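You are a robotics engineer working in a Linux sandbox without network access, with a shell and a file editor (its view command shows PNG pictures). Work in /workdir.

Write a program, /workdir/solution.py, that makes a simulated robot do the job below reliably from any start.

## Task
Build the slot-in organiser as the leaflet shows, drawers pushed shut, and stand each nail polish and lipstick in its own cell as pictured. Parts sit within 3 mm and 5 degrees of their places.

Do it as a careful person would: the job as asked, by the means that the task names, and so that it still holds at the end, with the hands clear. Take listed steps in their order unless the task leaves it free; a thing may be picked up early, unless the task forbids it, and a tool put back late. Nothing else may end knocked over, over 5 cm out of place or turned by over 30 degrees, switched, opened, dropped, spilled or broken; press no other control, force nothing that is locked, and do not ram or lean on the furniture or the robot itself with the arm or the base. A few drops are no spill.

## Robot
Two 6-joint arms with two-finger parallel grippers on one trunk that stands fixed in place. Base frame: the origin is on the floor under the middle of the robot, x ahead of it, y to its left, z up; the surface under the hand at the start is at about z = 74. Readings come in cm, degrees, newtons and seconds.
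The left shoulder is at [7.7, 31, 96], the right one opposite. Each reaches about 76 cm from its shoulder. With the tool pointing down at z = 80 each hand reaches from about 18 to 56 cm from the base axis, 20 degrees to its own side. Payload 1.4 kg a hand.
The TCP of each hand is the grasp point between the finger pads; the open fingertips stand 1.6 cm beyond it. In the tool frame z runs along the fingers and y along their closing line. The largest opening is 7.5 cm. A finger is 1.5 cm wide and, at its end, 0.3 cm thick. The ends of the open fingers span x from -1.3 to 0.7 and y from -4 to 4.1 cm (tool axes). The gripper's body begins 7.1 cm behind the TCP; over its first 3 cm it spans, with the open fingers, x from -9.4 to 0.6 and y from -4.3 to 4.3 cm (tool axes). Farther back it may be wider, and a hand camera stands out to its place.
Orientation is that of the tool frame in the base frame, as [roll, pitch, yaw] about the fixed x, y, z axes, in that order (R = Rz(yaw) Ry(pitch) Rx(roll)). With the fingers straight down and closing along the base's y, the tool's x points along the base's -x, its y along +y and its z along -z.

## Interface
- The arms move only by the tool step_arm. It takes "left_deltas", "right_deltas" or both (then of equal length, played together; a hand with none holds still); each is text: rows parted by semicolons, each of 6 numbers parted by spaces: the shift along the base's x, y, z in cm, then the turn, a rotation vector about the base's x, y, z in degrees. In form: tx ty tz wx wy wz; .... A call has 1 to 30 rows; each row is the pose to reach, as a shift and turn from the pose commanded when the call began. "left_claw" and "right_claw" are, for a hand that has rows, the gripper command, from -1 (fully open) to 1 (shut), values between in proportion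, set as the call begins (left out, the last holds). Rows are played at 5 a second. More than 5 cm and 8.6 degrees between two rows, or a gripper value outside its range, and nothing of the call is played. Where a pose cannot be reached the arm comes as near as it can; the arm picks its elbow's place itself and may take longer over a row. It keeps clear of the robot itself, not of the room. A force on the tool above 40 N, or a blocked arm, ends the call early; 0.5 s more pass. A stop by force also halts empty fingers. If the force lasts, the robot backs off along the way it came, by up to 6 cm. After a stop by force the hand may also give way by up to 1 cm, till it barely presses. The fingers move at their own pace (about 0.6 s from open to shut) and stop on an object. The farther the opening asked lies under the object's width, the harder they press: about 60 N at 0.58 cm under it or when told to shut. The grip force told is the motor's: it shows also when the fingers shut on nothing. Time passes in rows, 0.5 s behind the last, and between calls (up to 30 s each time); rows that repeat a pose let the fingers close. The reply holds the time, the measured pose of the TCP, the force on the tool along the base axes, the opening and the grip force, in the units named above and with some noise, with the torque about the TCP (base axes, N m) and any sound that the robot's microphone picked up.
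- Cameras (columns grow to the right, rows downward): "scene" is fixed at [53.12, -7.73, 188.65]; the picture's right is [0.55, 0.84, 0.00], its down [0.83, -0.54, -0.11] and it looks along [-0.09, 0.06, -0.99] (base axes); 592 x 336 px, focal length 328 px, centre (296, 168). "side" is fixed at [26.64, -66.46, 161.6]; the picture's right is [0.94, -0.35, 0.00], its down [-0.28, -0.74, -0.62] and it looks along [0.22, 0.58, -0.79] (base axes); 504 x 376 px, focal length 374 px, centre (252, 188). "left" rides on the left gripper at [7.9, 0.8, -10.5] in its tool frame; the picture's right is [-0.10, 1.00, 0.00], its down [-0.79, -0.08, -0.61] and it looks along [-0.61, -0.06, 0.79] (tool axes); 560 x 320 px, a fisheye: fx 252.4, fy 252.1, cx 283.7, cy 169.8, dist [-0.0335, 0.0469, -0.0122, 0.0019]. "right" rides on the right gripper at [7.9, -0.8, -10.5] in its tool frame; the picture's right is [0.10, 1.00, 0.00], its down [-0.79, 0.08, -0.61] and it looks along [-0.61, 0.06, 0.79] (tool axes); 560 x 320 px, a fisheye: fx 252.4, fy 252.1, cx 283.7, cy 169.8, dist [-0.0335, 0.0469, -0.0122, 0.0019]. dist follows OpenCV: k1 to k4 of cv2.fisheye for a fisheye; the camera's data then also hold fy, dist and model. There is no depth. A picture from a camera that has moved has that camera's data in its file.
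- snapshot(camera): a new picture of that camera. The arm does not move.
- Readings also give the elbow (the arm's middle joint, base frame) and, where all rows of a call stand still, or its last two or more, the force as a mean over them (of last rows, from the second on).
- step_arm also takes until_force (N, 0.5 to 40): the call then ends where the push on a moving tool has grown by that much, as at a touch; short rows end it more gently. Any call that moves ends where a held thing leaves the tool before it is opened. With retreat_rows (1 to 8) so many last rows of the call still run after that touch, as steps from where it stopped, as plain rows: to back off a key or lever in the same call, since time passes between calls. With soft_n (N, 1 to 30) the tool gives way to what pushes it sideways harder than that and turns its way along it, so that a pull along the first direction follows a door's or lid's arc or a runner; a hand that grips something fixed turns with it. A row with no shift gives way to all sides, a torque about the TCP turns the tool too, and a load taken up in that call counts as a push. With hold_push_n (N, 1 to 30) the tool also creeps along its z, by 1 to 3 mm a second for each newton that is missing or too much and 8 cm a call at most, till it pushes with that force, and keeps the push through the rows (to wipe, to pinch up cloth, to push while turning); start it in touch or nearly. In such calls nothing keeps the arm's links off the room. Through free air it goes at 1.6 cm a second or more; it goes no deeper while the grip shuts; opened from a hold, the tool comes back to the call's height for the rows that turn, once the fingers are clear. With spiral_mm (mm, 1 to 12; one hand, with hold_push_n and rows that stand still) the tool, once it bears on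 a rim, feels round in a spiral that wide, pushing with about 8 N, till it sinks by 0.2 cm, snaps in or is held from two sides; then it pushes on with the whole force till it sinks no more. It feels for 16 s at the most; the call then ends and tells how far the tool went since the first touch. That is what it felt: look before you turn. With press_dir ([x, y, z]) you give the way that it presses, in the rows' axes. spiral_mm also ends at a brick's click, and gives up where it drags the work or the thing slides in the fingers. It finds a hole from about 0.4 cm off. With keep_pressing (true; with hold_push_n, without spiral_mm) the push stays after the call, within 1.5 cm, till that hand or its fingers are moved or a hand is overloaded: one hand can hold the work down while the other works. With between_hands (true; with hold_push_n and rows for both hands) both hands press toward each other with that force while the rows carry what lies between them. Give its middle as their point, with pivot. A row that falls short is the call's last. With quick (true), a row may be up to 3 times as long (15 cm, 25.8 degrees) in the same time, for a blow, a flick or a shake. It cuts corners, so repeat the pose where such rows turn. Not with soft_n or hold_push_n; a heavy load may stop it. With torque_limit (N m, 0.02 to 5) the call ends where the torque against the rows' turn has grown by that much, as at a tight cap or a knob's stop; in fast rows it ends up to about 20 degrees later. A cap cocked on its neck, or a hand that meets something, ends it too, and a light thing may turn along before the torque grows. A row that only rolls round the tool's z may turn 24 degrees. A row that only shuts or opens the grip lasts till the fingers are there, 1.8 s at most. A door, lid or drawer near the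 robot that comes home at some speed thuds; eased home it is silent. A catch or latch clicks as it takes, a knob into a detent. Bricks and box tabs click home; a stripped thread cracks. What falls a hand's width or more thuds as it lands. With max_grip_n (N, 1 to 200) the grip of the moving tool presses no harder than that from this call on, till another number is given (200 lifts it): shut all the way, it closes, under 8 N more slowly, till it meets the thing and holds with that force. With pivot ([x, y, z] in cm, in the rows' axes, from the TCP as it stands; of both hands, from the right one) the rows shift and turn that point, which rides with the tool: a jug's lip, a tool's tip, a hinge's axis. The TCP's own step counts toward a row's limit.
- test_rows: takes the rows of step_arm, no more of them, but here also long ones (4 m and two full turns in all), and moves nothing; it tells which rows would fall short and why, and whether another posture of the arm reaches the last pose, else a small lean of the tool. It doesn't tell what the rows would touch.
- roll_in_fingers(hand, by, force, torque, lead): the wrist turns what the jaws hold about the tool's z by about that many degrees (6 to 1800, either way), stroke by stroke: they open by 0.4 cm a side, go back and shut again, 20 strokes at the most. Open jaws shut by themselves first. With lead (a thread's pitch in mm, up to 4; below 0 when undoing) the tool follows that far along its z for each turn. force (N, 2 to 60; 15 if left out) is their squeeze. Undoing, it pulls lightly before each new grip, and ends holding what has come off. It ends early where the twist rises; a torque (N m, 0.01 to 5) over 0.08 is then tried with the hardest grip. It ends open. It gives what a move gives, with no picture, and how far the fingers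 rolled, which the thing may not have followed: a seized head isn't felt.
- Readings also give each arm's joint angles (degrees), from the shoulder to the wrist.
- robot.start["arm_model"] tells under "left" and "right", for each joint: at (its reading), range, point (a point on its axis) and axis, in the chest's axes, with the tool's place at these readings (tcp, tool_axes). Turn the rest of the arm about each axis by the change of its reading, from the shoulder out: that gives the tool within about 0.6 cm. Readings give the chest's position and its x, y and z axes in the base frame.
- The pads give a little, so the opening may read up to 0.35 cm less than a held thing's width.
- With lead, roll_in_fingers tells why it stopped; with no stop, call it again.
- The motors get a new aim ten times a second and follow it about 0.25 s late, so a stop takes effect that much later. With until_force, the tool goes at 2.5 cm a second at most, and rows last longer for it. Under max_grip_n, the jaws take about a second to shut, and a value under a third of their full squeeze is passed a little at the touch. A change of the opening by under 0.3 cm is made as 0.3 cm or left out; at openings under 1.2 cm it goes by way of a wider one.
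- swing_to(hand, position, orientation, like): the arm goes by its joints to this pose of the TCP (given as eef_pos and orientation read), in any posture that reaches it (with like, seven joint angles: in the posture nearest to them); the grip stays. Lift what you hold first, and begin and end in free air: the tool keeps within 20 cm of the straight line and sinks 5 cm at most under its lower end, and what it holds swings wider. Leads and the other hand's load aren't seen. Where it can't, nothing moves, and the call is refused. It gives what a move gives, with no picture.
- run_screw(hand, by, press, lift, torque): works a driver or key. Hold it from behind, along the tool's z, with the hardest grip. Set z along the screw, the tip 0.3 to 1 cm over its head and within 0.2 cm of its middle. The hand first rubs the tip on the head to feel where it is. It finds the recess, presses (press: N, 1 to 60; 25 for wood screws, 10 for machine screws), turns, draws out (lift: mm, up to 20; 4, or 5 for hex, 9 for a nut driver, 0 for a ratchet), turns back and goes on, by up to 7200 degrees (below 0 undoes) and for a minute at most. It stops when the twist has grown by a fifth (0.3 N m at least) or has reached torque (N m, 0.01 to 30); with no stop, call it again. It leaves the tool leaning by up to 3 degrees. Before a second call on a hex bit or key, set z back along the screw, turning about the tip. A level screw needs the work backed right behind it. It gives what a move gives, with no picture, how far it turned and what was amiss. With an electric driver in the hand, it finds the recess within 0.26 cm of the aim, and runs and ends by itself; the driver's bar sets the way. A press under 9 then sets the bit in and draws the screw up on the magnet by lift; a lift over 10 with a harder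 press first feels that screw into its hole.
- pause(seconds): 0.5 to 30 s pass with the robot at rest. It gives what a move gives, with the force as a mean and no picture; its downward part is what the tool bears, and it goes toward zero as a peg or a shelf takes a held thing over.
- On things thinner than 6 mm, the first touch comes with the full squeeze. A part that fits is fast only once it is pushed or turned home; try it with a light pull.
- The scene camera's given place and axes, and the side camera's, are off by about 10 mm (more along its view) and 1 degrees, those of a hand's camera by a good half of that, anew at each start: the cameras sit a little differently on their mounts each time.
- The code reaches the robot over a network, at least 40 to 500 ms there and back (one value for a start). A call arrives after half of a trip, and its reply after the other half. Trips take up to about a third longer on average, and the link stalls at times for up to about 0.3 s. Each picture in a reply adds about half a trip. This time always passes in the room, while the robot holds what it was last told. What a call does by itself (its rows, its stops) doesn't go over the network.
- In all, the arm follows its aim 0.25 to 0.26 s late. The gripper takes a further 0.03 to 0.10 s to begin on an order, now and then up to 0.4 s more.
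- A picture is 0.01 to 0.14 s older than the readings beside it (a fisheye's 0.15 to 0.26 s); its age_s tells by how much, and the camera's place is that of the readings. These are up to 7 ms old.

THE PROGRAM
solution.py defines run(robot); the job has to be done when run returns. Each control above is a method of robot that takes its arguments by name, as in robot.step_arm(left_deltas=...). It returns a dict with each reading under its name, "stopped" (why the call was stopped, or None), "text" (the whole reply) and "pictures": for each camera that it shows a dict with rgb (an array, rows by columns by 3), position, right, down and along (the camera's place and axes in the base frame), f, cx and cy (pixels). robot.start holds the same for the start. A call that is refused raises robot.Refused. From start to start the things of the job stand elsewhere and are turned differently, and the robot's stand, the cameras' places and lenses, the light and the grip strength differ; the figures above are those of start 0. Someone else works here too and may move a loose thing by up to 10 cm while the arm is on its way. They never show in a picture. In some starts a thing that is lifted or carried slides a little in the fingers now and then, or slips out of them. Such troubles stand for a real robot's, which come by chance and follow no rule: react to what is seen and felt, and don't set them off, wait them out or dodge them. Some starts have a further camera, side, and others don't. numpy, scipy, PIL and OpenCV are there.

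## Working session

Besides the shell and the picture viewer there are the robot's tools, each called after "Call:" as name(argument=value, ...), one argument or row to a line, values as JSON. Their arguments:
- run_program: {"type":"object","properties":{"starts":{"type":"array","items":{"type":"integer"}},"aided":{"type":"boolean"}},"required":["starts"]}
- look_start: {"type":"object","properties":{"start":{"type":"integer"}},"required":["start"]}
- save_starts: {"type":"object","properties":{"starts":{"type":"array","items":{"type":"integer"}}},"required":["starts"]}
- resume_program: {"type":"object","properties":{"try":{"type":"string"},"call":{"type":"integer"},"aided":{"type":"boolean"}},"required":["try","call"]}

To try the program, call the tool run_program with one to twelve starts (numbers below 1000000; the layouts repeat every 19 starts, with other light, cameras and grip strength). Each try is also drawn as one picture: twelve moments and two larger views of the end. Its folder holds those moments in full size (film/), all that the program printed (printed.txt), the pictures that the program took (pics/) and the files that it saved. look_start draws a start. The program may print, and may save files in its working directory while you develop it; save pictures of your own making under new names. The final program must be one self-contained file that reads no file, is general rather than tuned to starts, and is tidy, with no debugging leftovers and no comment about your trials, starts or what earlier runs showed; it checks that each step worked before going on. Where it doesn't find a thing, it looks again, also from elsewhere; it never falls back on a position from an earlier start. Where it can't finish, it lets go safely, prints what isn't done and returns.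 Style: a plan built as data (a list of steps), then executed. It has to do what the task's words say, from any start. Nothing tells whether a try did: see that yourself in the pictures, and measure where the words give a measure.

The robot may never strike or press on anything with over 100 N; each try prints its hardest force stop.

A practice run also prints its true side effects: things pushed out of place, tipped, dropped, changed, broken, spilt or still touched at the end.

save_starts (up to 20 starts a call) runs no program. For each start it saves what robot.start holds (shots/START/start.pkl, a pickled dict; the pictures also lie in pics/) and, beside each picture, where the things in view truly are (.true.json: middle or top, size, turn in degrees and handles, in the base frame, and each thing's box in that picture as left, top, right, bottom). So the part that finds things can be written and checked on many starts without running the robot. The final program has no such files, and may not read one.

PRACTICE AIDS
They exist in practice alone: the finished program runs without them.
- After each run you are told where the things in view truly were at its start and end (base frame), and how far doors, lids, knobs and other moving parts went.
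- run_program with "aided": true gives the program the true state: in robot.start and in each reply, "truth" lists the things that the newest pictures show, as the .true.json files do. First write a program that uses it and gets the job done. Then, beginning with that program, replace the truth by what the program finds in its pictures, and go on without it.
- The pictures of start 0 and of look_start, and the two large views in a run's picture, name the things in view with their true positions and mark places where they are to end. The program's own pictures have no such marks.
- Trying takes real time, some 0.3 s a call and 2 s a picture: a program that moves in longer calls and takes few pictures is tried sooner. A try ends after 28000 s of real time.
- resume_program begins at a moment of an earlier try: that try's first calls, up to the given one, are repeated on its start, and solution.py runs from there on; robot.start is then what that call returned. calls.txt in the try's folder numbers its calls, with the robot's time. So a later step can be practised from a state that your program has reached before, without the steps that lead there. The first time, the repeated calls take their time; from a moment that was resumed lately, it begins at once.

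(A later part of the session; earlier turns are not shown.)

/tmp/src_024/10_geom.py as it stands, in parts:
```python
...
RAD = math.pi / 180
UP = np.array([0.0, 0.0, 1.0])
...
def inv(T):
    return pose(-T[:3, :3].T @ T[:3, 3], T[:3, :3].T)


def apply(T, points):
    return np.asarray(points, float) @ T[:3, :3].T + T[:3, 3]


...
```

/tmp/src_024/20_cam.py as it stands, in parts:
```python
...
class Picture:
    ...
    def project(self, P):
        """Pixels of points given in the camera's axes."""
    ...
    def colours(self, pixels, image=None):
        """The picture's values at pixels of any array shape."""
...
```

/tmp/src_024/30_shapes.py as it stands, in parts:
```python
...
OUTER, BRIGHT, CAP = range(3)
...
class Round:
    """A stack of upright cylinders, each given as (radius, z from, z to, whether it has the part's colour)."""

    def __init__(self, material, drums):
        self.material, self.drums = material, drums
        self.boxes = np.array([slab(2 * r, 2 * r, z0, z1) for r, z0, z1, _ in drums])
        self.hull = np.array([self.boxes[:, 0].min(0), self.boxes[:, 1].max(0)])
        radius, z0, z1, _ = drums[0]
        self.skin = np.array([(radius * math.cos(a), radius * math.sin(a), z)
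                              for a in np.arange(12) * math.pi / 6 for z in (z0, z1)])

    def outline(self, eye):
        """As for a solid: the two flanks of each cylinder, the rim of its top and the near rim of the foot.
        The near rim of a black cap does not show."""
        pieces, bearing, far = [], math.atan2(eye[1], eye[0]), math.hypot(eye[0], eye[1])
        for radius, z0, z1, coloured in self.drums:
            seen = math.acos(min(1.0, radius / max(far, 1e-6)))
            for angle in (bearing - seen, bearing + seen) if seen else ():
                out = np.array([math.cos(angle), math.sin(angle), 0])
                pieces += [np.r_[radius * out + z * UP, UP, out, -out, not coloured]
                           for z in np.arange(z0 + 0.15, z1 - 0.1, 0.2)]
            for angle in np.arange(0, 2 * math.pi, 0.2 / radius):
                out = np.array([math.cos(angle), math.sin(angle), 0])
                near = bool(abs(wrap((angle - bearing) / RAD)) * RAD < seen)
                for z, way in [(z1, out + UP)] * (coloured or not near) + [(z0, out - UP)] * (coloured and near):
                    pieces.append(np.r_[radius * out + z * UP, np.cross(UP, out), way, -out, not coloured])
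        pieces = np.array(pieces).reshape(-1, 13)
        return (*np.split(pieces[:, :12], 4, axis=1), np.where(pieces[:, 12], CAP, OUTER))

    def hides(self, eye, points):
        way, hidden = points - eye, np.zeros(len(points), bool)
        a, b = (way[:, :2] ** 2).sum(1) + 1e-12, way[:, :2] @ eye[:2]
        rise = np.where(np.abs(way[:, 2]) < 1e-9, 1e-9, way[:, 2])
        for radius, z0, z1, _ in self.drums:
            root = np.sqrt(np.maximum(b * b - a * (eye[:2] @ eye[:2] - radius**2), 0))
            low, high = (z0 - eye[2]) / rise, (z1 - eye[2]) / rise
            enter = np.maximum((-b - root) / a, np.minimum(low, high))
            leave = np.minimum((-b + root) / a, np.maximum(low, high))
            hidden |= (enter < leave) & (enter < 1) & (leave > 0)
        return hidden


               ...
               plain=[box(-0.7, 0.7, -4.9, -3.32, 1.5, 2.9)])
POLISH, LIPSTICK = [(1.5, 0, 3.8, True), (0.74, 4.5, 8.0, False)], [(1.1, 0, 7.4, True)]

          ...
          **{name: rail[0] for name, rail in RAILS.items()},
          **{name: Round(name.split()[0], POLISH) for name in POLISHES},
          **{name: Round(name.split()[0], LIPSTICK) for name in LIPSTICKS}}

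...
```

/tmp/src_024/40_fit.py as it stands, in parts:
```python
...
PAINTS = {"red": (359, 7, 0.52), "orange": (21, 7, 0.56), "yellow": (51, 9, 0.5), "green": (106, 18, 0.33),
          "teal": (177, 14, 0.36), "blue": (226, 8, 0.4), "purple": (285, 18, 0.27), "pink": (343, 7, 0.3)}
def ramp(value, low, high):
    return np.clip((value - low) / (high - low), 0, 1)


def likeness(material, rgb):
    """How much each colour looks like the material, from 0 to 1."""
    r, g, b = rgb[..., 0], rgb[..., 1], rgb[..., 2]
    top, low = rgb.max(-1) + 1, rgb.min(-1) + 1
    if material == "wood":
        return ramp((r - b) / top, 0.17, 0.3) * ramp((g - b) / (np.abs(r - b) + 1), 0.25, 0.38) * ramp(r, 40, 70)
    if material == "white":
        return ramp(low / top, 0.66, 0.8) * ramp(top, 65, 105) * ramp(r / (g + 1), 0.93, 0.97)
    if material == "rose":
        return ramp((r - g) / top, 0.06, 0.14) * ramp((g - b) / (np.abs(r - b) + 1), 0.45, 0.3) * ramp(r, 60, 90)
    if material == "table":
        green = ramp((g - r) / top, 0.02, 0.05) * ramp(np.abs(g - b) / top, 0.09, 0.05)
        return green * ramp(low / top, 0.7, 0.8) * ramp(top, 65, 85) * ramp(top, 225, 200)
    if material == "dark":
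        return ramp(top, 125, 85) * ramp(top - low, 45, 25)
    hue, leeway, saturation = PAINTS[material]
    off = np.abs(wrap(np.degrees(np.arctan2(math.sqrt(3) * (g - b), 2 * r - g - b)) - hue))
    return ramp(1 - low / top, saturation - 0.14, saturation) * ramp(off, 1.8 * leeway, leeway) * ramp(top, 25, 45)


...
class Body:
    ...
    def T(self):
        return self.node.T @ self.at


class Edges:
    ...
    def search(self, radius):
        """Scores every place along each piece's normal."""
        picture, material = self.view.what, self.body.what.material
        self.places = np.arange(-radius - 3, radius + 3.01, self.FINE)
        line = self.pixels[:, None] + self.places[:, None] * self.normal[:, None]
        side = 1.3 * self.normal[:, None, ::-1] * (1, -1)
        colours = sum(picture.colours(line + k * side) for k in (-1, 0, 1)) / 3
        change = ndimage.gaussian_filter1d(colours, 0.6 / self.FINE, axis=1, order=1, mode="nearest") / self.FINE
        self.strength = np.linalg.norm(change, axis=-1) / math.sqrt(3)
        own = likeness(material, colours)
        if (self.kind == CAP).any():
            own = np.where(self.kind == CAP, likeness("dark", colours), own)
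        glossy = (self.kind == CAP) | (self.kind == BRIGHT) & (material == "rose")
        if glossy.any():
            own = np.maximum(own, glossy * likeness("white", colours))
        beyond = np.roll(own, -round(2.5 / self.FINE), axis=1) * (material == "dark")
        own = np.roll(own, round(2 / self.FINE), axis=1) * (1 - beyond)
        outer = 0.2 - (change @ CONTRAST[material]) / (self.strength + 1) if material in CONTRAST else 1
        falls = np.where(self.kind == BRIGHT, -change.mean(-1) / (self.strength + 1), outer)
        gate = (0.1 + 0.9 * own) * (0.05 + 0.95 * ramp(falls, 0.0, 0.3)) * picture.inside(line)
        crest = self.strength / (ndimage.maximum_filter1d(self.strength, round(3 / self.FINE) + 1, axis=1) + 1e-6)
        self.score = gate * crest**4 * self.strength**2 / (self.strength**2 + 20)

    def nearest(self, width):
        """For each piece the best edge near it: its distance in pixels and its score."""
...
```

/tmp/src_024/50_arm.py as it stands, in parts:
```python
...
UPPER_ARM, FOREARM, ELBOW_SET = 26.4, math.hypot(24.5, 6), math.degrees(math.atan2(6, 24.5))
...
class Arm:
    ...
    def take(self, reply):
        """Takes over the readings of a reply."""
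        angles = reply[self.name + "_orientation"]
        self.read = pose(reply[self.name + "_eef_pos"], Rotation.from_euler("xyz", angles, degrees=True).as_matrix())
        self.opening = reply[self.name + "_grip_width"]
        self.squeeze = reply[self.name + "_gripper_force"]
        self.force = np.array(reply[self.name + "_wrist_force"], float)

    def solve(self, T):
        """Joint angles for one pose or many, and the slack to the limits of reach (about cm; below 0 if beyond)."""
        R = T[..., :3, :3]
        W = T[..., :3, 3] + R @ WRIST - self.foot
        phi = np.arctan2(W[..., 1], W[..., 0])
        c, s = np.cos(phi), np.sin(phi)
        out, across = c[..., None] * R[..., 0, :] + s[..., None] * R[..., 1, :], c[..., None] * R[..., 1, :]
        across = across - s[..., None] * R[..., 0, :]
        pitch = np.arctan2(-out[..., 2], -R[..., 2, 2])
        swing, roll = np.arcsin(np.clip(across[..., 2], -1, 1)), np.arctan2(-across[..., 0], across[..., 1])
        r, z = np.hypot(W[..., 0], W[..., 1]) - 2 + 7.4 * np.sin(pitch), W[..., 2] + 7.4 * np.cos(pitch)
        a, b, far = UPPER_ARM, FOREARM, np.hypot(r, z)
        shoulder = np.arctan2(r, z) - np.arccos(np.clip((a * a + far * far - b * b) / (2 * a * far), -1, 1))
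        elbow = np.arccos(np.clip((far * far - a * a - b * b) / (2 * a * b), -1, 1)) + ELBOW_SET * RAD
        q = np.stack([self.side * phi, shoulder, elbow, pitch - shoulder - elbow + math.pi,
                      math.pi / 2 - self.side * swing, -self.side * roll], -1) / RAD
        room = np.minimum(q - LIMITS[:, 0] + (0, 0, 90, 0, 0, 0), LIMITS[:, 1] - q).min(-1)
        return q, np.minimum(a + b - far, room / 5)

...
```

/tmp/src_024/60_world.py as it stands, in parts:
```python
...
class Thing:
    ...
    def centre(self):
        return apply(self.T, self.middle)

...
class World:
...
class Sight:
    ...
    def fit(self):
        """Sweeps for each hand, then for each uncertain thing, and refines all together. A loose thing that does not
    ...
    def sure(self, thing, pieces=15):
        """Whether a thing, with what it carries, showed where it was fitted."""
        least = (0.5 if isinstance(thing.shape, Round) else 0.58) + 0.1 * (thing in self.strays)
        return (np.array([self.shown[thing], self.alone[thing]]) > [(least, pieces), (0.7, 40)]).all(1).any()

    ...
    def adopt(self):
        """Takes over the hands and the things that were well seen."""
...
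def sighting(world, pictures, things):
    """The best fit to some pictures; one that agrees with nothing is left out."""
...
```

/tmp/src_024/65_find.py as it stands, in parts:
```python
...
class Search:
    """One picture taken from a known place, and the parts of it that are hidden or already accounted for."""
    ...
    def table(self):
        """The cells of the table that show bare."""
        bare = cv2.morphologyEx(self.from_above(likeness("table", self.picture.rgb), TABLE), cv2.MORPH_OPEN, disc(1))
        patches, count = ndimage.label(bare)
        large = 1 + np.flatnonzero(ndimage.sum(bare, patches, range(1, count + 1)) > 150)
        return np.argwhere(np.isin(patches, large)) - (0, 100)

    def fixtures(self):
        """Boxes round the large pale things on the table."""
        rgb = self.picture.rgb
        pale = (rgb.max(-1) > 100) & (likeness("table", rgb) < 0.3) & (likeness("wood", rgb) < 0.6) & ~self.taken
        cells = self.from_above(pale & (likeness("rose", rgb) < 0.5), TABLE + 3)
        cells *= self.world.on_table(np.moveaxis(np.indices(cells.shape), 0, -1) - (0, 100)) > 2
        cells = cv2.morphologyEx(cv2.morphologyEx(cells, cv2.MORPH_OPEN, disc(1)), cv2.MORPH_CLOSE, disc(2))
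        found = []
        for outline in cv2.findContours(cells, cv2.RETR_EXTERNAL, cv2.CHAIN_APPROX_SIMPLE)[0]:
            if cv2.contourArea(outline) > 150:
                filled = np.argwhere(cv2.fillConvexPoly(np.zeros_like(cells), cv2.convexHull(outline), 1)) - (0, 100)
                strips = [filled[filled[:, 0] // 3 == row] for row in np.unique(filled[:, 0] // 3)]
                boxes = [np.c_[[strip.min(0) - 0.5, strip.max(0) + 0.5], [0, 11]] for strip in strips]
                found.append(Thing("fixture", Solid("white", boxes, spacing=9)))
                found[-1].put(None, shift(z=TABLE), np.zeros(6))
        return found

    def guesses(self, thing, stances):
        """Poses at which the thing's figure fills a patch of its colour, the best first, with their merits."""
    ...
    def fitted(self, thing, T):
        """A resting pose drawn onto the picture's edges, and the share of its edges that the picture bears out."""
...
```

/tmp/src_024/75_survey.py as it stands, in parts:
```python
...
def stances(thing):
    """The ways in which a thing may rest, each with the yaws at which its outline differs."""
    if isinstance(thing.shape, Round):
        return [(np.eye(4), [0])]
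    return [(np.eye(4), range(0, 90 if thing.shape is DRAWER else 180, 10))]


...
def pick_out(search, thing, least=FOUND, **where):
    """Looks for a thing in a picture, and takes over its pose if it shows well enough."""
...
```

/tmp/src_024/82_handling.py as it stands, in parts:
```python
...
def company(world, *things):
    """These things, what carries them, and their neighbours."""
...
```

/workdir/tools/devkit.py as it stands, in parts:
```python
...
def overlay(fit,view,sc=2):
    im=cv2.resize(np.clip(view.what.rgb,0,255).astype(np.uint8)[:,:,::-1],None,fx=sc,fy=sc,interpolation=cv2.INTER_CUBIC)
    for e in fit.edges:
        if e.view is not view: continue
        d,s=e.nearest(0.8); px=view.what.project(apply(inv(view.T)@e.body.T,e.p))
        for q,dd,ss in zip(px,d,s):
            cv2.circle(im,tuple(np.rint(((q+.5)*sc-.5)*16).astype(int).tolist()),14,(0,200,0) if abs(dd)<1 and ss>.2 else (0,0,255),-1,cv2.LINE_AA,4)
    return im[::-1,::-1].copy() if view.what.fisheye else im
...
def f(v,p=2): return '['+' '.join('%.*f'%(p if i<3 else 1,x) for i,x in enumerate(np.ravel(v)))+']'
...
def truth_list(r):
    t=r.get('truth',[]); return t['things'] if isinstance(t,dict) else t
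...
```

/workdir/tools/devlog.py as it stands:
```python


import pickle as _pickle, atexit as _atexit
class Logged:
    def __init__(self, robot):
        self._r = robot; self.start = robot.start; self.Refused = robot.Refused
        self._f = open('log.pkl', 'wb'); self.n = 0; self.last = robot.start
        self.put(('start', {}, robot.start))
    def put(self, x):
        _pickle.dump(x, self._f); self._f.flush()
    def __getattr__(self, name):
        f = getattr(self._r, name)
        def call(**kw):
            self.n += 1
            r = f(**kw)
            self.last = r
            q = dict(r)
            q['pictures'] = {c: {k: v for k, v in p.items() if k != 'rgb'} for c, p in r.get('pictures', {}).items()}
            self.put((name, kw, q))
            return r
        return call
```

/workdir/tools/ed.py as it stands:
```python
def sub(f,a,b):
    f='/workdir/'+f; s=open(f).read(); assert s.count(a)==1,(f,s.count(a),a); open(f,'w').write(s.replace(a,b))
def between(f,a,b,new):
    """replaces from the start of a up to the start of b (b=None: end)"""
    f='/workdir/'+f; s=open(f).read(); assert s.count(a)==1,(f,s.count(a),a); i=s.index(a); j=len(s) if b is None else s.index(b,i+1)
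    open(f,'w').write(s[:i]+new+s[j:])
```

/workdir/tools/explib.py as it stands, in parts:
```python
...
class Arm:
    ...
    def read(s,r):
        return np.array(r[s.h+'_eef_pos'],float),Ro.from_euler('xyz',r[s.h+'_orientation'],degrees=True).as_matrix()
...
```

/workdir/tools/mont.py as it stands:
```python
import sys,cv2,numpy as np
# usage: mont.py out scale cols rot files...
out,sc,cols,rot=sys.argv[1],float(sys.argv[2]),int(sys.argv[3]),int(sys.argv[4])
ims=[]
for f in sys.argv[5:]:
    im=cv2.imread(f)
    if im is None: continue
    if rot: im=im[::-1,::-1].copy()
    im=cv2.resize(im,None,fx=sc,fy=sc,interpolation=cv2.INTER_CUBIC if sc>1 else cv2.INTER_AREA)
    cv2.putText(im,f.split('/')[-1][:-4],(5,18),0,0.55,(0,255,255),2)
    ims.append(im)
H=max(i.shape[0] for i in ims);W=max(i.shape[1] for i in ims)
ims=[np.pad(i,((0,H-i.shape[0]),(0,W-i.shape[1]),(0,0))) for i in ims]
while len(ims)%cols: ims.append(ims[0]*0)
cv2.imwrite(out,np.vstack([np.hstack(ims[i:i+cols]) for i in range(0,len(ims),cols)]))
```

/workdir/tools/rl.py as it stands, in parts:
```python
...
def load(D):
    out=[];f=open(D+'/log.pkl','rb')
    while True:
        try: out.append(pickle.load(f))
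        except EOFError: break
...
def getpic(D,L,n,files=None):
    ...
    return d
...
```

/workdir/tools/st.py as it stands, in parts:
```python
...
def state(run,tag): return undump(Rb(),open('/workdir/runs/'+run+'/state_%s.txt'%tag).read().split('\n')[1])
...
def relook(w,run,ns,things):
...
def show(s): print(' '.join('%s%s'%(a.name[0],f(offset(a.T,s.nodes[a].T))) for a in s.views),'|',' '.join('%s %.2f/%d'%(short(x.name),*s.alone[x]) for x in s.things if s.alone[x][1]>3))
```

```bash
cd /workdir; ls runs | tr '\n' ' '; cat > /tmp/s1.py <<'E'
exec(open('/workdir/tools/st.py').read())
import re
seen=set()
for D in sorted(glob.glob('/workdir/runs/0*_start*'),reverse=True):
    run=os.path.basename(D); s=int(run.split('start')[1])
    if s in seen or not os.path.exists(D+'/log.pkl'): continue
    L=load(D); ns=[n for n,e in enumerate(L) if e[0]=='snapshot' and e[1]['camera']=='scene']
    if not ns or ns[0]>8: continue
    seen.add(s)
    class R: pass
    R.start=__import__('pickle').load(open('/workdir/shots/%d/start.pkl'%s,'rb'))
    R.snapshot=staticmethod(lambda camera:{'pictures':{camera:getpic(D,L,ns[0])}})
    w=World(R)
    for a in w.arms: a.take(L[ns[0]-1][2])
    picture=w.picture('scene',balance=True); search=Search(w,picture,picture.T); w.top=ConvexHull(search.table()).equations
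    pick_out(search,w['rack'],0.6); pick_out(search,w['tray'],0.6)
    g=[(round(m,2),search.fitted(w['base'],T)[1].round(2),T[:2,3].round()) for m,T in search.guesses(w['base'],stances(w['base']))]
    u=[]
    for x in g:
        if all(np.linalg.norm(x[2]-y[2])>8 for y in u): u.append(x)
    print(run,' '.join('%.2f+%.2f%s'%x for x in u[:3]),'| fx',[(f(x.centre[:2],0),int(np.prod(np.diff(x.shape.boxes,axis=1)[:,0,:2],-1).sum())) for x in search.fixtures()])
E
python3 /tmp/s1.py
```

```text
002_start1 003_start0 004_start0 005_start0 006_start0 007_start0 007_start12 007_start7 008_start0 008_start7 009_start0 010_start0 011_start0 011_start13 011_start8 012_start0 012_start1 012_start2 012_start3 012_start4 012_start5 012_start6 012_start7 012_start8 012_start9 013_start0 014_start0 015_start0 016_start0 017_start0 018_start0 019_start0 019_start3 020_start0 020_start1 020_start3 021_start0 022_start0 022_start1 022_start3 023_start1 023_start10 023_start11 023_start12 024_start1 024_start12 024_start13 024_start14 024_start15 024_start16 024_start17 024_start18 024_start18 0.80+0.91[57. -9.] 0.32+0.25[84. -7.] 0.28+0.09[ 83. -15.] | fx [('[85 2]', 2144), ('[74 54]', 918)]
024_start17 0.85+0.92[56. -8.] 0.33+0.15[ 83. -20.] 0.26+0.38[ 75. -19.] | fx [('[86 -6]', 2874), ('[70 58]', 484)]
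024_start16 0.26+0.34[ 53. -10.] 0.24+0.14[ 79. -21.] 0.20+0.06[ 75. -13.] | fx [('[79 -8]', 1287), ('[68 52]', 1961), ('[54 -10]', 456)]
024_start15 0.88+0.84[ 52. -21.] 0.31+0.16[ 74. -31.] | fx [('[80 -18]', 4190), ('[63 40]', 1559)]
024_start14 0.82+0.89[55. -9.] 0.33+0.18[ 81. -17.] | fx [('[84 -8]', 2855), ('[70 52]', 1916)]
024_start13 0.95+0.91[ 49. -23.] 0.33+0.09[ 81. -23.] | fx [('[84 -10]', 5031), ('[74 44]', 1455)]
024_start12 0.89+0.89[60.  0.] 0.29+0.32[87. -5.] | fx [('[88 5]', 1301), ('[75 56]', 868)]
024_start1 0.92+0.81[46. -6.] 0.33+0.06[ 83. -25.] | fx [('[80 -7]', 4126), ('[66 46]', 1491)]
023_start11 0.92+0.71[ 50. -18.] 0.31+0.20[ 72. -12.] | fx [('[80 -2]', 2585), ('[62 41]', 1211)]
023_start10 0.77+0.94[50. -3.] 0.29+0.22[85.  4.] | fx [('[86 12]', 2357), ('[74 62]', 1895)]
022_start3 0.85+0.95[ 49. -10.] 0.32+0.06[ 73. -18.] 0.21+0.11[ 64. -23.] | fx [('[80 -10]', 2855), ('[62 50]', 1752)]
022_start0 0.67+0.93[52. -5.] 0.28+0.15[ 82. -15.] 0.23+0.08[75. -8.] | fx [('[84 2]', 2753), ('[71 55]', 1358)]
012_start9 0.88+0.79[55. -3.] 0.30+0.24[81. -7.] | fx [('[84 2]', 2229), ('[68 60]', 495)]
012_start8 0.91+0.96[ 43. -15.] 0.41+0.19[ 80. -14.] 0.38+0.23[74. -8.] | fx [('[80 2]', 5463), ('[66 50]', 2262)]
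012_start7 0.94+0.91[ 52. -11.] 0.32+0.08[ 85. -22.] 0.30+0.33[ 81. -15.] | fx [('[86 -7]', 2048), ('[75 48]', 1625)]
012_start6 0.88+0.94[61. -3.] 0.30+0.09[ 89. -14.] 0.26+0.06[ 83. -20.] | fx [('[88 -4]', 1269), ('[75 56]', 804)]
012_start5 0.93+1.00[51. -9.] 0.33+0.20[81. -6.] 0.24+0.08[ 78. -14.] | fx [('[82 6]', 2118), ('[68 54]', 677)]
012_start4 0.86+0.88[58. -5.] 0.30+0.21[85. -8.] | fx [('[84 4]', 2321), ('[72 52]', 998)]
012_start2 0.84+0.87[59. -1.] 0.33+0.27[ 78. -19.] 0.31+0.12[ 86. -18.] | fx [('[88 -4]', 1775), ('[74 58]', 603)]
```

```bash
cd /workdir; sed -i 's/^    g=\[.*$/    g=[]/; s/^    print(run.*$/    print(run,[(f(x.centre[:2],0),np.round(cv2.minAreaRect(np.float32(x.shape.skin[:,:2]))[1])) for x in search.fixtures()])/' /tmp/s1.py; python3 /tmp/s1.py; python3 tools/mont.py v/a.png 1.0 2 0 runs/024_start16/pics/00[1-9]_scene.png runs/024_start14/pics/00[1-9]_scene.png; head -30 runs/024_start16/dev.txt | cut -c1-150
```

```text
024_start18 [('[85 2]', array([48., 23.])), ('[74 54]', array([30., 30.]))]
024_start17 [('[86 -6]', array([49., 21.])), ('[70 58]', array([28., 24.]))]
024_start16 [('[79 -8]', array([48., 20.])), ('[68 52]', array([32., 27.])), ('[54 -10]', array([25., 16.]))]
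024_start15 [('[80 -18]', array([49., 32.])), ('[63 40]', array([31., 29.]))]
024_start14 [('[84 -8]', array([46., 26.])), ('[70 52]', array([32., 30.]))]
024_start13 [('[84 -10]', array([50., 24.])), ('[74 44]', array([31., 30.]))]
024_start12 [('[88 5]', array([47., 18.])), ('[75 56]', array([30., 29.]))]
024_start1 [('[80 -7]', array([49., 33.])), ('[66 46]', array([30., 30.]))]
023_start11 [('[80 -2]', array([49., 34.])), ('[62 41]', array([31., 28.]))]
023_start10 [('[86 12]', array([47., 22.])), ('[74 62]', array([34., 31.]))]
022_start3 [('[80 -10]', array([52., 29.])), ('[62 50]', array([32., 28.]))]
022_start0 [('[84 2]', array([51., 24.])), ('[71 55]', array([31., 27.]))]
012_start9 [('[84 2]', array([49., 25.])), ('[68 60]', array([28., 24.]))]
012_start8 [('[80 2]', array([51., 32.])), ('[66 50]', array([32., 34.]))]
012_start7 [('[86 -7]', array([47., 21.])), ('[75 48]', array([32., 31.]))]
012_start6 [('[88 -4]', array([46., 18.])), ('[75 56]', array([31., 27.]))]
012_start5 [('[82 6]', array([28., 53.])), ('[68 54]', array([28., 28.]))]
012_start4 [('[84 4]', array([50., 24.])), ('[72 52]', array([30., 28.]))]
012_start2 [('[88 -4]', array([46., 17.])), ('[74 58]', array([28., 26.]))]
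## 0 survey 0
    c2 t3 l n10 at[21.0 42.5 103.1] off[0.04 0.01 0.03 0.1 -0.2 -0.1] F[1 0 0] w7.50/0
    c3 t7 r n15 at[20.9 -42.6 103.2] off[-0.06 -0.08 0.17 -0.3 0.1 -0.1] F[-0 -0 1] w7.50/0
  find rack 1.90 [50.4 -41.4 74.0] yaw 90 tilt 0
  find tray 1.80 [50.6 22.1 74.0] yaw 90 tilt 0
  find deck 1.60 [59.4 -41.5 74.5] yaw 90 tilt 0
  find base None
  find first drawer 1.56 [47.1 -48.2 74.5] yaw -0 tilt 0
  find second drawer 1.47 [47.2 -36.1 74.5] yaw -0 tilt 0
  find teal polish 1.57 [37.8 -44.3 74.5] yaw 0 tilt 0
  find yellow polish 1.16 [36.4 -21.4 74.0] yaw -0 tilt 0
  find blue polish 1.68 [39.3 -56.1 74.0] yaw -0 tilt 0
  find green polish 1.61 [37.8 -38.5 74.5] yaw 0 tilt 0
  find red lipstick 1.74 [33.0 36.6 74.0] yaw -0 tilt 0
  find pink lipstick 0.89 [38.4 18.4 74.5] yaw -0 tilt 0
  find purple lipstick 1.29 [38.6 7.7 74.0] yaw -0 tilt 0
  find orange lipstick 1.65 [33.0 16.9 74.0] yaw 0 tilt 0
    c5 t14 l n14 at[39.1 26.0 95.9] off[-0.00 -0.00 -0.04 -0.1 -0.1 0.0] F[0 -0 -0] w7.50/0
  find rack 1.20 [51.8 20.7 74.0] yaw 90 tilt 0
  L6 0.4s l[0.24 0.13 -0.10 -0.9 0.9 0.0] | rac 0.65/51 bacpan 0.89/17 lefsid 1.00/22 rigsid 0.97/22 londiv 1.00/15 lefdiv 1.00/16 rigdiv 0.98/11 midd
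     truth bacpan err[-0.20 0.05 -0.00] yaw -89.8/-90 tilt 0.2/0
  L6 0.4s l[-0.07 -0.12 0.02 -0.7 0.7 0.3] | rac 0.65/51 bacpan 0.92/16 lefsid 0.98/21 rigsid 0.94/22 londiv 1.00/15 lefdiv 1.00/16 rigdiv 0.97/11 mid
     truth bacpan err[0.10 -0.40 0.00] yaw -90.0/-90 tilt 0.3/0
  find base 1.42 [53.2 -10.3 74.0] yaw 46 tilt 0
  find pink lipstick 1.61 [38.5 18.8 74.5] yaw 0 tilt 0
    c7 t20 r n16 at[48.1 -39.5 93.3] off[0.05 0.06 -0.06 0.0 -0.1 0.0] F[-2 -1 -1] w7.50/0
  find deck 1.18 [61.1 -41.9 74.5] yaw 87 tilt 0
  L8 0.2s r[0.12 -0.01 -0.00 -0.1 1.5 -1.1] | dec 0.76/193
     truth dec err[-0.08 -0.44 0.00] yaw 88.3/-90 tilt 0.0/0
  L8 0.2s r[-0.15 -0.01 0.07 -0.0 1.6 -0.6] | dec 0.77/193
```

View /workdir/v/a.png

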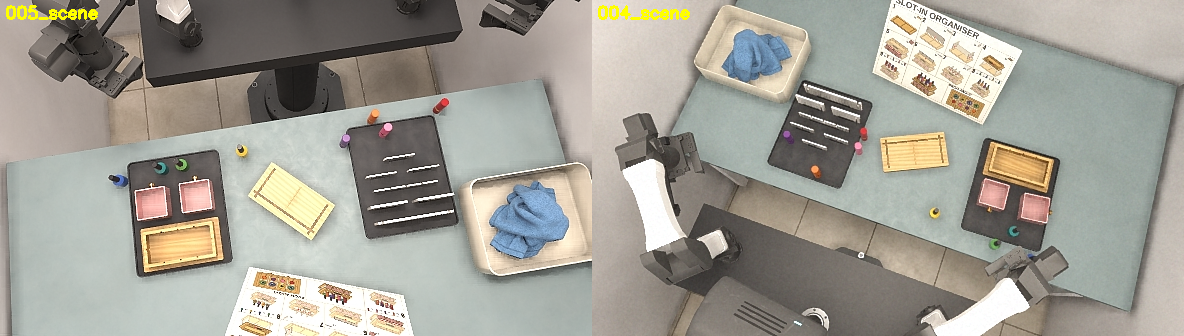

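```bash
cd /workdir; cat > /tmp/e1.py <<'E'
import sys; sys.path.insert(0,'/workdir/tools')
from ed import *
# reach: nearest pose when beyond
sub('src/50_arm.py','''        shoulder = np.arctan2(r, z) - np.arccos(np.clip((a * a + far * far - b * b) / (2 * a * far), -1, 1))
        elbow = np.arccos(np.clip((far * far - a * a - b * b) / (2 * a * b), -1, 1)) + ELBOW_SET * RAD
''','''        span = np.minimum(far, a + b - 0.15)
        shoulder = np.arctan2(r, z) - np.arccos(np.clip((a * a + span * span - b * b) / (2 * a * span), -1, 1))
        elbow = np.arccos(np.clip((span * span - a * a - b * b) / (2 * a * b), -1, 1)) + ELBOW_SET * RAD
''')
sub('src/65_find.py','if cv2.contourArea(outline) > 150:','if np.prod(cv2.minAreaRect(outline)[1]) > 480:')
# paints: faint
sub('src/40_fit.py','''def likeness(material, rgb):
    """How much each colour looks like the material, from 0 to 1."""''','''def likeness(material, rgb, faint=False):
    """How much each colour looks like the material, from 0 to 1; a paint may be allowed to look faint, as it does
    in glare and in shadow."""''')
sub('src/40_fit.py','''    return ramp(1 - low / top, saturation - 0.14''','''    if faint:
        return ramp(1 - low / top, 0.1, 0.2) * ramp(off, 3 * leeway, 2 * leeway)
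    return ramp(1 - low / top, saturation - 0.14''')
sub('src/40_fit.py','''        if (self.kind == CAP).any():
''','''        if material in PAINTS:
            own = np.maximum(own, 0.5 * likeness(material, colours, faint=True))
''')
E
python3 /tmp/e1.py; cat > /tmp/b1.py <<'E'
exec(open('/workdir/tools/st.py').read())
for run,tag,ns,name in (('024_start1','f17_0',(419,420),'teal polish'),('024_start1','f19_0',(492,493),'blue polish'),('024_start17','f23_0',(629,630),'purple lipstick')):
    w=state(run,tag); s=relook(w,run,ns,company(w,w[name],w['deck'])).fit(); show(s)
    for e in s.last.edges:
        if e.body is s.bodies[w[name]]:
            d,sc=e.nearest(0.8); P=e.view.what; c=P.colours(e.pixels-2*e.normal)
            print(len(d),'hit',(ramp(sc,.1,.4)*ramp(abs(d),1.4,.7)).mean().round(2),'near',(abs(d)<1).mean().round(2),'strength',np.median(e.strength[:,len(e.places)//2]).round(1))
    P=list(s.views.values()); ims=[]
    for v in P:
        px=v.what.project(apply(inv(v.T),w[name].centre)); im=overlay(s.last,v,4)[::-1,::-1]; x,y=(px*4).astype(int)
        ims.append(np.pad(im,((220,220),(200,200),(0,0)))[y:y+440,x:x+400][::-1,::-1])
    cv2.imwrite('/workdir/v/b_%s.png'%name.split()[0],np.vstack(ims))
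E
python3 /tmp/b1.py; python3 tools/mont.py v/a.png 1 3 0 v/b_teal.png v/b_blue.png v/b_purple.png
```

```text
r[-0.00 0.01 -0.00 0.0 -0.0 -0.0] l[0.07 -0.06 0.07 -0.1 -0.2 -0.1] | teapol 0.53/70 dec 0.86/373 middiv 0.93/46 londiv 0.88/75 lefdiv 0.55/18 bas 0.46/106
67 hit 0.48 near 0.66 strength 10.2
37 hit 0.42 near 0.41 strength 7.3
r[0.01 0.01 0.00 0.0 -0.0 0.0] l[-0.00 0.01 -0.01 0.0 0.0 0.0] | blupol 0.55/71 dec 0.87/350 londiv 0.94/118 middiv 0.98/51 yelpol 0.78/80 bas 0.62/41
73 hit 0.46 near 0.77 strength 12.6
35 hit 0.6 near 0.66 strength 11.2
l[0.00 -0.00 -0.00 0.0 -0.0 -0.0] r[0.01 0.00 0.01 0.0 -0.0 0.0] | purlip 0.64/64 dec 0.88/306 middiv 0.89/46 londiv 0.92/99 yelpol 0.75/43 blupol 0.78/67 pinlip 0.59/55 bas 0.69/62
69 hit 0.6 near 0.86 strength 12.7
30 hit 0.63 near 0.9 strength 22.4
```

View /workdir/v/a.png

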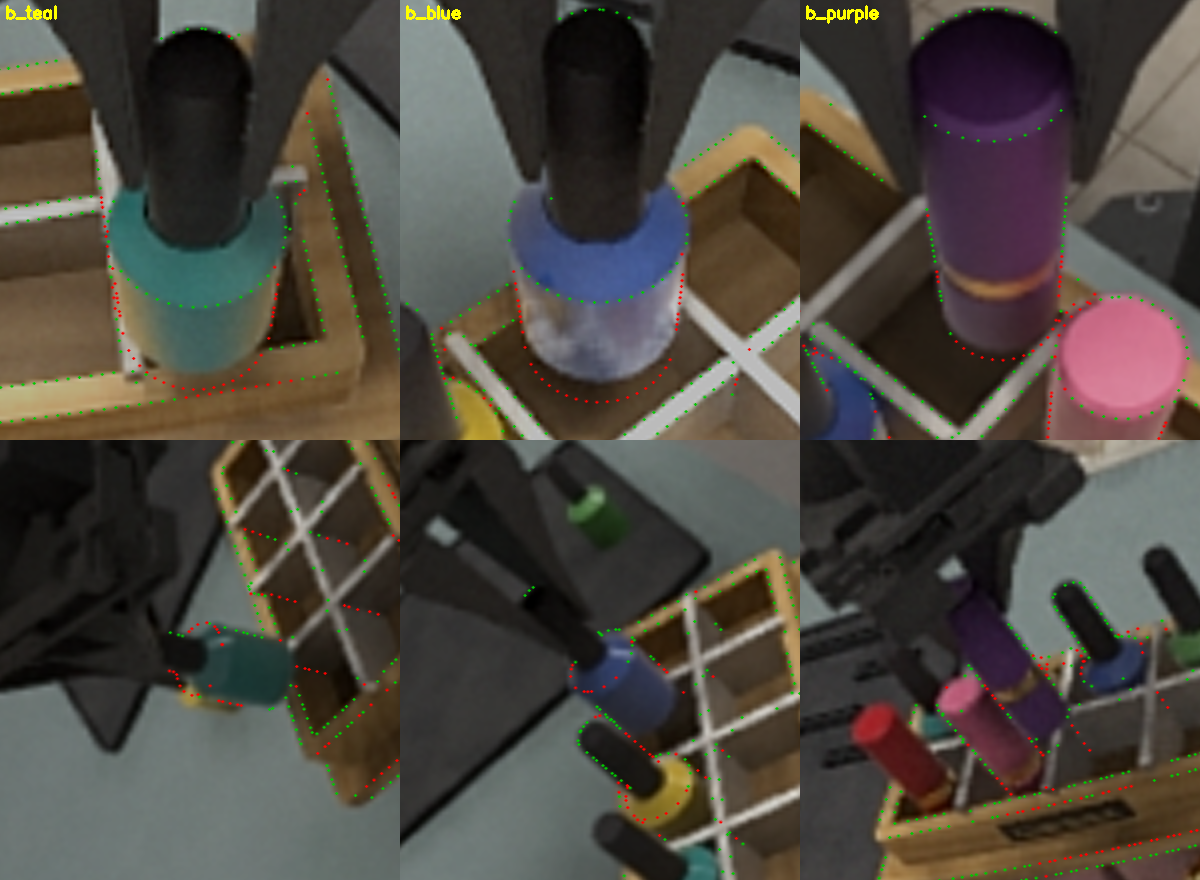

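```bash
cd /workdir; cat tools/tr.py | head -30; cat > /tmp/b2.py <<'E'
exec(open('/workdir/tools/st.py').read())
import json
L=load('/workdir/runs/023_start11')
for t in truth_list(L[-1][2]) + truth_list(L[3][2]):
    if 'polish' in t['name'] or 'lipstick' in t['name']: print(t); 
E
python3 /tmp/b2.py | cut -c1-260 | head -8; grep -n "^## 1[789]\|^## 2[0-4]\|  L[0-9]" runs/023_start11/dev.txt | awk -F: '$1>0' | tail -75 | cut -c1-140 | grep -v " r\[.* l\[\| l\[.* r\[" | head -30
```

```text
"""tr.py run from to key... : truth relative to the base, call by call"""
import sys,glob; sys.path.insert(0,'/workdir/tools')
from core import *
D=glob.glob('/workdir/runs/'+sys.argv[1]+'*')[0]; L=load(D); n0=int(open(D+'/solution.py').read().split('CALL,FIRST,LAST,TRIES=')[1].split(',')[0]); last=None
for n,(name,kw,r) in enumerate(L,n0):
    if not int(sys.argv[2])<=n<=int(sys.argv[3]): continue
    t=r.get('truth',[]); t=t['things'] if isinstance(t,dict) else t
    b=[x for x in t if 'base' in x['name']]
    if b: B=flat(*b[0]['centre'][:2],74,b[0]['yaw'])
    s='base(%.1f %.1f %.0f t%s) '%(*b[0]['centre'][:2],b[0]['yaw'],b[0]['tilt']) if b else ''
    for x in t:
        if any(k in x['name'] for k in sys.argv[4:]) and 'B' in dir():
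            p=apply(inv(B),x['centre'])
            if np.hypot(*p[:2])<17: s+=' %s(%.1f %.1f %.1f y%.0f t%s)'%(x['name'][:5],*p,(x['yaw']-yaw_of(B)+45)%90-45,x['tilt'])
    if s!=last: print(n,name[:4],s)
    last=s
{'name': 'teal nail polish', 'centre': [46.0, -14.0, 85.2], 'size': [3.1, 3.0, 8.0], 'yaw': -78.0, 'tilt': 0, 'foot_top_z': [81.2, 89.2]}
{'name': 'yellow nail polish', 'centre': [42.5, -16.6, 85.2], 'size': [3.1, 3.0, 8.0], 'yaw': -101.0, 'tilt': 0, 'foot_top_z': [81.2, 89.2]}
{'name': 'blue nail polish', 'centre': [39.9, -19.7, 85.2], 'size': [3.1, 3.0, 8.0], 'yaw': 19.0, 'tilt': 0, 'foot_top_z': [81.2, 89.2]}
{'name': 'green nail polish', 'centre': [36.6, -22.9, 85.2], 'size': [3.1, 3.0, 8.0], 'yaw': 97.0, 'tilt': 0, 'foot_top_z': [81.2, 89.2]}
{'name': 'red lipstick', 'centre': [42.8, -10.3, 84.9], 'size': [2.2, 2.2, 7.4], 'yaw': -61.0, 'tilt': 0, 'foot_top_z': [81.2, 88.6]}
{'name': 'teal nail polish', 'centre': [41.8, -65.7, 78.0], 'size': [3.1, 3.0, 8.0], 'yaw': 57.0, 'tilt': 0, 'foot_top_z': [74.0, 82.0]}
{'name': 'yellow nail polish', 'centre': [36.8, -38.6, 78.5], 'size': [3.1, 3.0, 8.0], 'yaw': -101.0, 'tilt': 0, 'foot_top_z': [74.5, 82.5]}
{'name': 'blue nail polish', 'centre': [41.0, -46.5, 78.5], 'size': [3.1, 3.0, 8.0], 'yaw': 64.0, 'tilt': 0, 'foot_top_z': [74.5, 82.5]}
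745:  L475w 0.2s r[-0.28 0.03 0.20 -0.2 -0.5 -0.2] | teapol 0.57/67 tra 0.58/49 grepol 0.85/23
779:## 18 fit_in yellow polish 0
781:  L498 0.3s r[-0.55 -0.59 -0.26 -0.5 0.2 -1.1] | yelpol 0.83/45 tra 0.85/51 grepol 0.97/16 blupol 0.85/44 oralip 0.87/43 dec 0.94/110 ba
785:  L501 0.3s r[0.02 0.04 -0.02 0.1 0.1 -0.0] | yelpol 0.83/61 tra 0.84/49 grepol 0.73/38 blupol 0.86/61 oralip 0.85/52 dec 0.96/83 bas 0.
815:## 19 fit_in blue polish 0
817:  L522 0.3s r[-0.27 0.44 -0.02 -0.3 -0.4 -0.2] | blupol 0.92/43 tra 1.00/58 grepol 0.99/32 oralip 0.91/45 pinlip 0.77/30 dec 0.95/149 ba
821:  L525 0.3s r[-0.01 0.03 0.02 0.1 -0.0 0.1] | blupol 0.87/55 tra 1.00/57 grepol 0.94/38 oralip 0.85/54 pinlip 0.75/38 dec 0.94/118 bas 0
855:## 20 fit_in green polish 0
857:  L548 0.1s r[0.41 0.02 0.07 -0.7 0.6 -0.2] | grepol 0.79/42 tra 1.00/57
861:  L551 0.1s r[-0.02 0.01 0.04 -0.1 0.1 0.1] | grepol 0.87/57 tra 1.00/49
891:## 21 fit_in red lipstick 0
893:  L572 0.1s l[-0.55 -0.26 -0.56 0.3 -1.1 1.7] | redlip 0.86/52 rac 0.71/71
897:  L575 0.1s l[0.20 0.08 -0.06 -0.0 -0.1 -0.1] | redlip 0.69/68 rac 0.60/68
899:  L575w 0.2s l[0.30 0.13 -0.15 0.1 -0.1 -0.2] | redlip 0.74/68 rac 0.61/68
933:## 22 fit_in pink lipstick 0
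936:  L599 0.3s r[0.41 -0.30 -0.24 0.1 0.0 -0.2] | pinlip 0.78/44 purlip 0.59/42 oralip 0.79/47 tra 0.45/45 bas 0.41/7 dec 0.89/50
940:  L602 0.2s r[-0.06 -0.01 -0.06 0.0 0.4 -0.0] | pinlip 0.77/58 purlip 0.59/56 oralip 0.65/62 tra 0.59/40 bas 0.50/34 dec 0.98/78
974:## 23 fit_in purple lipstick 0
977:  L626 0.2s r[0.61 -0.05 0.03 0.5 -0.5 -0.1] | purlip 0.69/50 dec 0.96/181 teapol 0.39/77
981:  L629 0.2s r[-0.06 0.00 0.07 0.2 0.1 0.1] | purlip 0.59/66 bas 1.00/13 dec 0.90/113 teapol 0.24/71
983:  L629w 0.2s r[-0.10 0.00 0.11 0.3 0.2 0.1] | purlip 0.60/66 bas 0.97/16 dec 0.90/113 teapol 0.24/71
1016:## 24 fit_in orange lipstick 0
1018:  L651 0.2s r[-0.09 0.16 -0.10 -0.3 -0.3 0.0] | oralip 0.87/44 tra 0.95/45 bas 0.57/104 dec 0.98/251 rigsid 0.89/4 bacpan 0.44/3
1022:  L654 0.2s r[-0.00 -0.03 0.02 -0.0 0.1 -0.0] | oralip 0.90/60 tra 0.76/48 bas 0.61/123 dec 0.98/268 rigsid 0.68/8 bacpan 0.44/8
```

```bash
cd /workdir; cat > /tmp/b3.py <<'E'
exec(open('/workdir/tools/st.py').read())
run='023_start11'; ims=[]
for tag,n,name,nb in (('18',501,'yellow polish','blue polish'),('19',525,'blue polish','green polish'),('20',551,'green polish','green polish'),('24',654,'orange lipstick','orange lipstick')):
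    w=state(run,tag); L=load('/workdir/runs/'+run)
    for m in (n-3,n):
        cam=L[m][1]['camera']; a=getattr(w,cam); a.take(L[m-1][2])
        s=relook(w,run,[m],company(w,w[name])); s=sighting(w,{a:s.views[a].what},s.things).adopt()
    v=s.views[a]
    for nm in (name,):
        px=v.what.project(apply(inv(v.T)@s.nodes[w[nm]].T,w[nm].middle)); im=overlay(s.last,v,5)[::-1,::-1]; x,y=(px*5).astype(int)
        ims.append(np.pad(im,((300,300),(170,170),(0,0)))[y:y+600,x:x+340][::-1,::-1])
        print(nm,apply(inv(s.nodes[w[nm]].T),v.T[:3,3]))
cv2.imwrite('/workdir/v/a.png',np.hstack(ims))
E
python3 /tmp/b3.py
```

```text
yellow polish [-5.7  -7.16 20.69]
blue polish [-8.   -1.06 21.24]
green polish [ 1.01  7.91 21.  ]
orange lipstick [ 3.16 -7.38 20.54]
```

View /workdir/v/a.png

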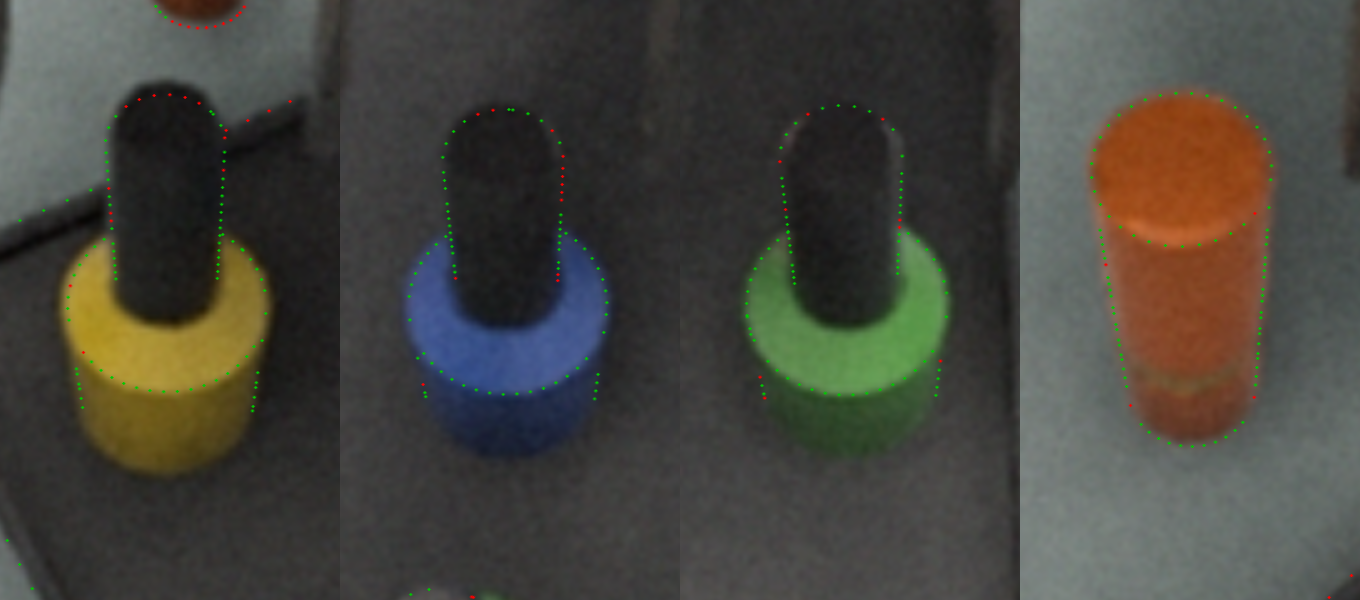

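```bash
cd /workdir; cat > /tmp/e2.py <<'E'
import sys; sys.path.insert(0,'/workdir/tools')
from ed import *
sub('src/30_shapes.py','''    """A stack of upright cylinders, each given as (radius, z from, z to, whether it has the part's colour)."""

    def __init__(self, material, drums):
        self.material, self.drums = material, drums
''','''    """A stack of upright cylinders, each given as (radius, z from, z to, whether it has the part's colour), on a
    foot of its own radius."""

    def __init__(self, material, foot, *drums):
        self.material, self.foot, self.drums = material, foot, drums
''')
sub('src/30_shapes.py','''                for z, way in [(z1, out + UP)] * (coloured or not near) + [(z0, out - UP)] * (coloured and near):
                    pieces.append(np.r_[radius * out + z * UP, np.cross(UP, out), way, -out, not coloured])
''','''                top, foot = (radius * out + z1 * UP, out + UP), (self.foot * out + 0.05 * UP, out - UP)
                for point, way in [top] * (coloured or not near) + [foot] * (coloured and near):
                    pieces.append(np.r_[point, np.cross(UP, out), way, -out, not coloured])
''')
sub('src/30_shapes.py','''        for radius, z0, z1, _ in self.drums:
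            root =''','''        for radius, z0, z1, _ in self.drums:
            z0 = max(z0, 1.0)
            root =''')
sub('src/30_shapes.py','POLISH, LIPSTICK = [(1.5, 0, 3.8, True), (0.74, 4.5, 8.0, False)], [(1.1, 0, 7.4, True)]','POLISH, LIPSTICK = [1.22, (1.5, 0, 3.8, True), (0.74, 4.5, 8.0, False)], [1.03, (1.1, 0, 7.4, True)]')
sub('src/30_shapes.py','Round(name.split()[0], POLISH)','Round(name.split()[0], *POLISH)')
sub('src/30_shapes.py','Round(name.split()[0], LIPSTICK)','Round(name.split()[0], *LIPSTICK)')
sub('src/60_world.py','least = (0.5 if isinstance','least = (0.42 if isinstance')
E
python3 /tmp/e2.py; python3 /tmp/b1.py; sed -i 's/; show(s)$/; show(s); print("grip",f(offset(w[name].at,inv(s.nodes[w[name].on].T)@s.nodes[w[name]].T)), "tilt %.1f"%tilt_of(s.nodes[w[name]].T))/' /tmp/b1.py;  python3 /tmp/b1.py | grep grip
```

```text
r[-0.00 0.00 0.00 0.0 -0.0 -0.1] l[0.07 -0.06 0.06 -0.1 -0.2 -0.1] | teapol 0.65/65 dec 0.86/379 middiv 0.93/46 londiv 0.88/75 lefdiv 0.58/20 bas 0.46/106
62 hit 0.62 near 0.87 strength 10.6
35 hit 0.48 near 0.51 strength 8.2
r[0.01 0.01 0.00 0.0 -0.0 0.0] l[-0.01 0.01 -0.00 0.0 0.0 0.0] | blupol 0.61/71 dec 0.86/351 londiv 0.94/118 middiv 0.98/51 yelpol 0.78/81 bas 0.59/41
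72 hit 0.49 near 0.89 strength 19.1
36 hit 0.69 near 0.89 strength 10.7
l[0.00 -0.00 -0.00 0.0 -0.0 -0.0] r[0.00 0.00 0.01 0.0 -0.0 0.0] | purlip 0.66/64 dec 0.88/306 middiv 0.87/49 londiv 0.91/102 yelpol 0.80/43 blupol 0.77/67 pinlip 0.59/56 bas 0.69/62
65 hit 0.61 near 0.94 strength 13.1
34 hit 0.66 near 0.91 strength 20.5
grip [-0.18 -0.00 0.07 0.1 1.2 0.0] tilt 2.0
grip [0.03 -0.01 -0.01 -0.1 -0.2 -0.0] tilt 1.2
grip [0.14 -0.00 -0.08 -0.1 0.0 -0.0] tilt 0.9
```

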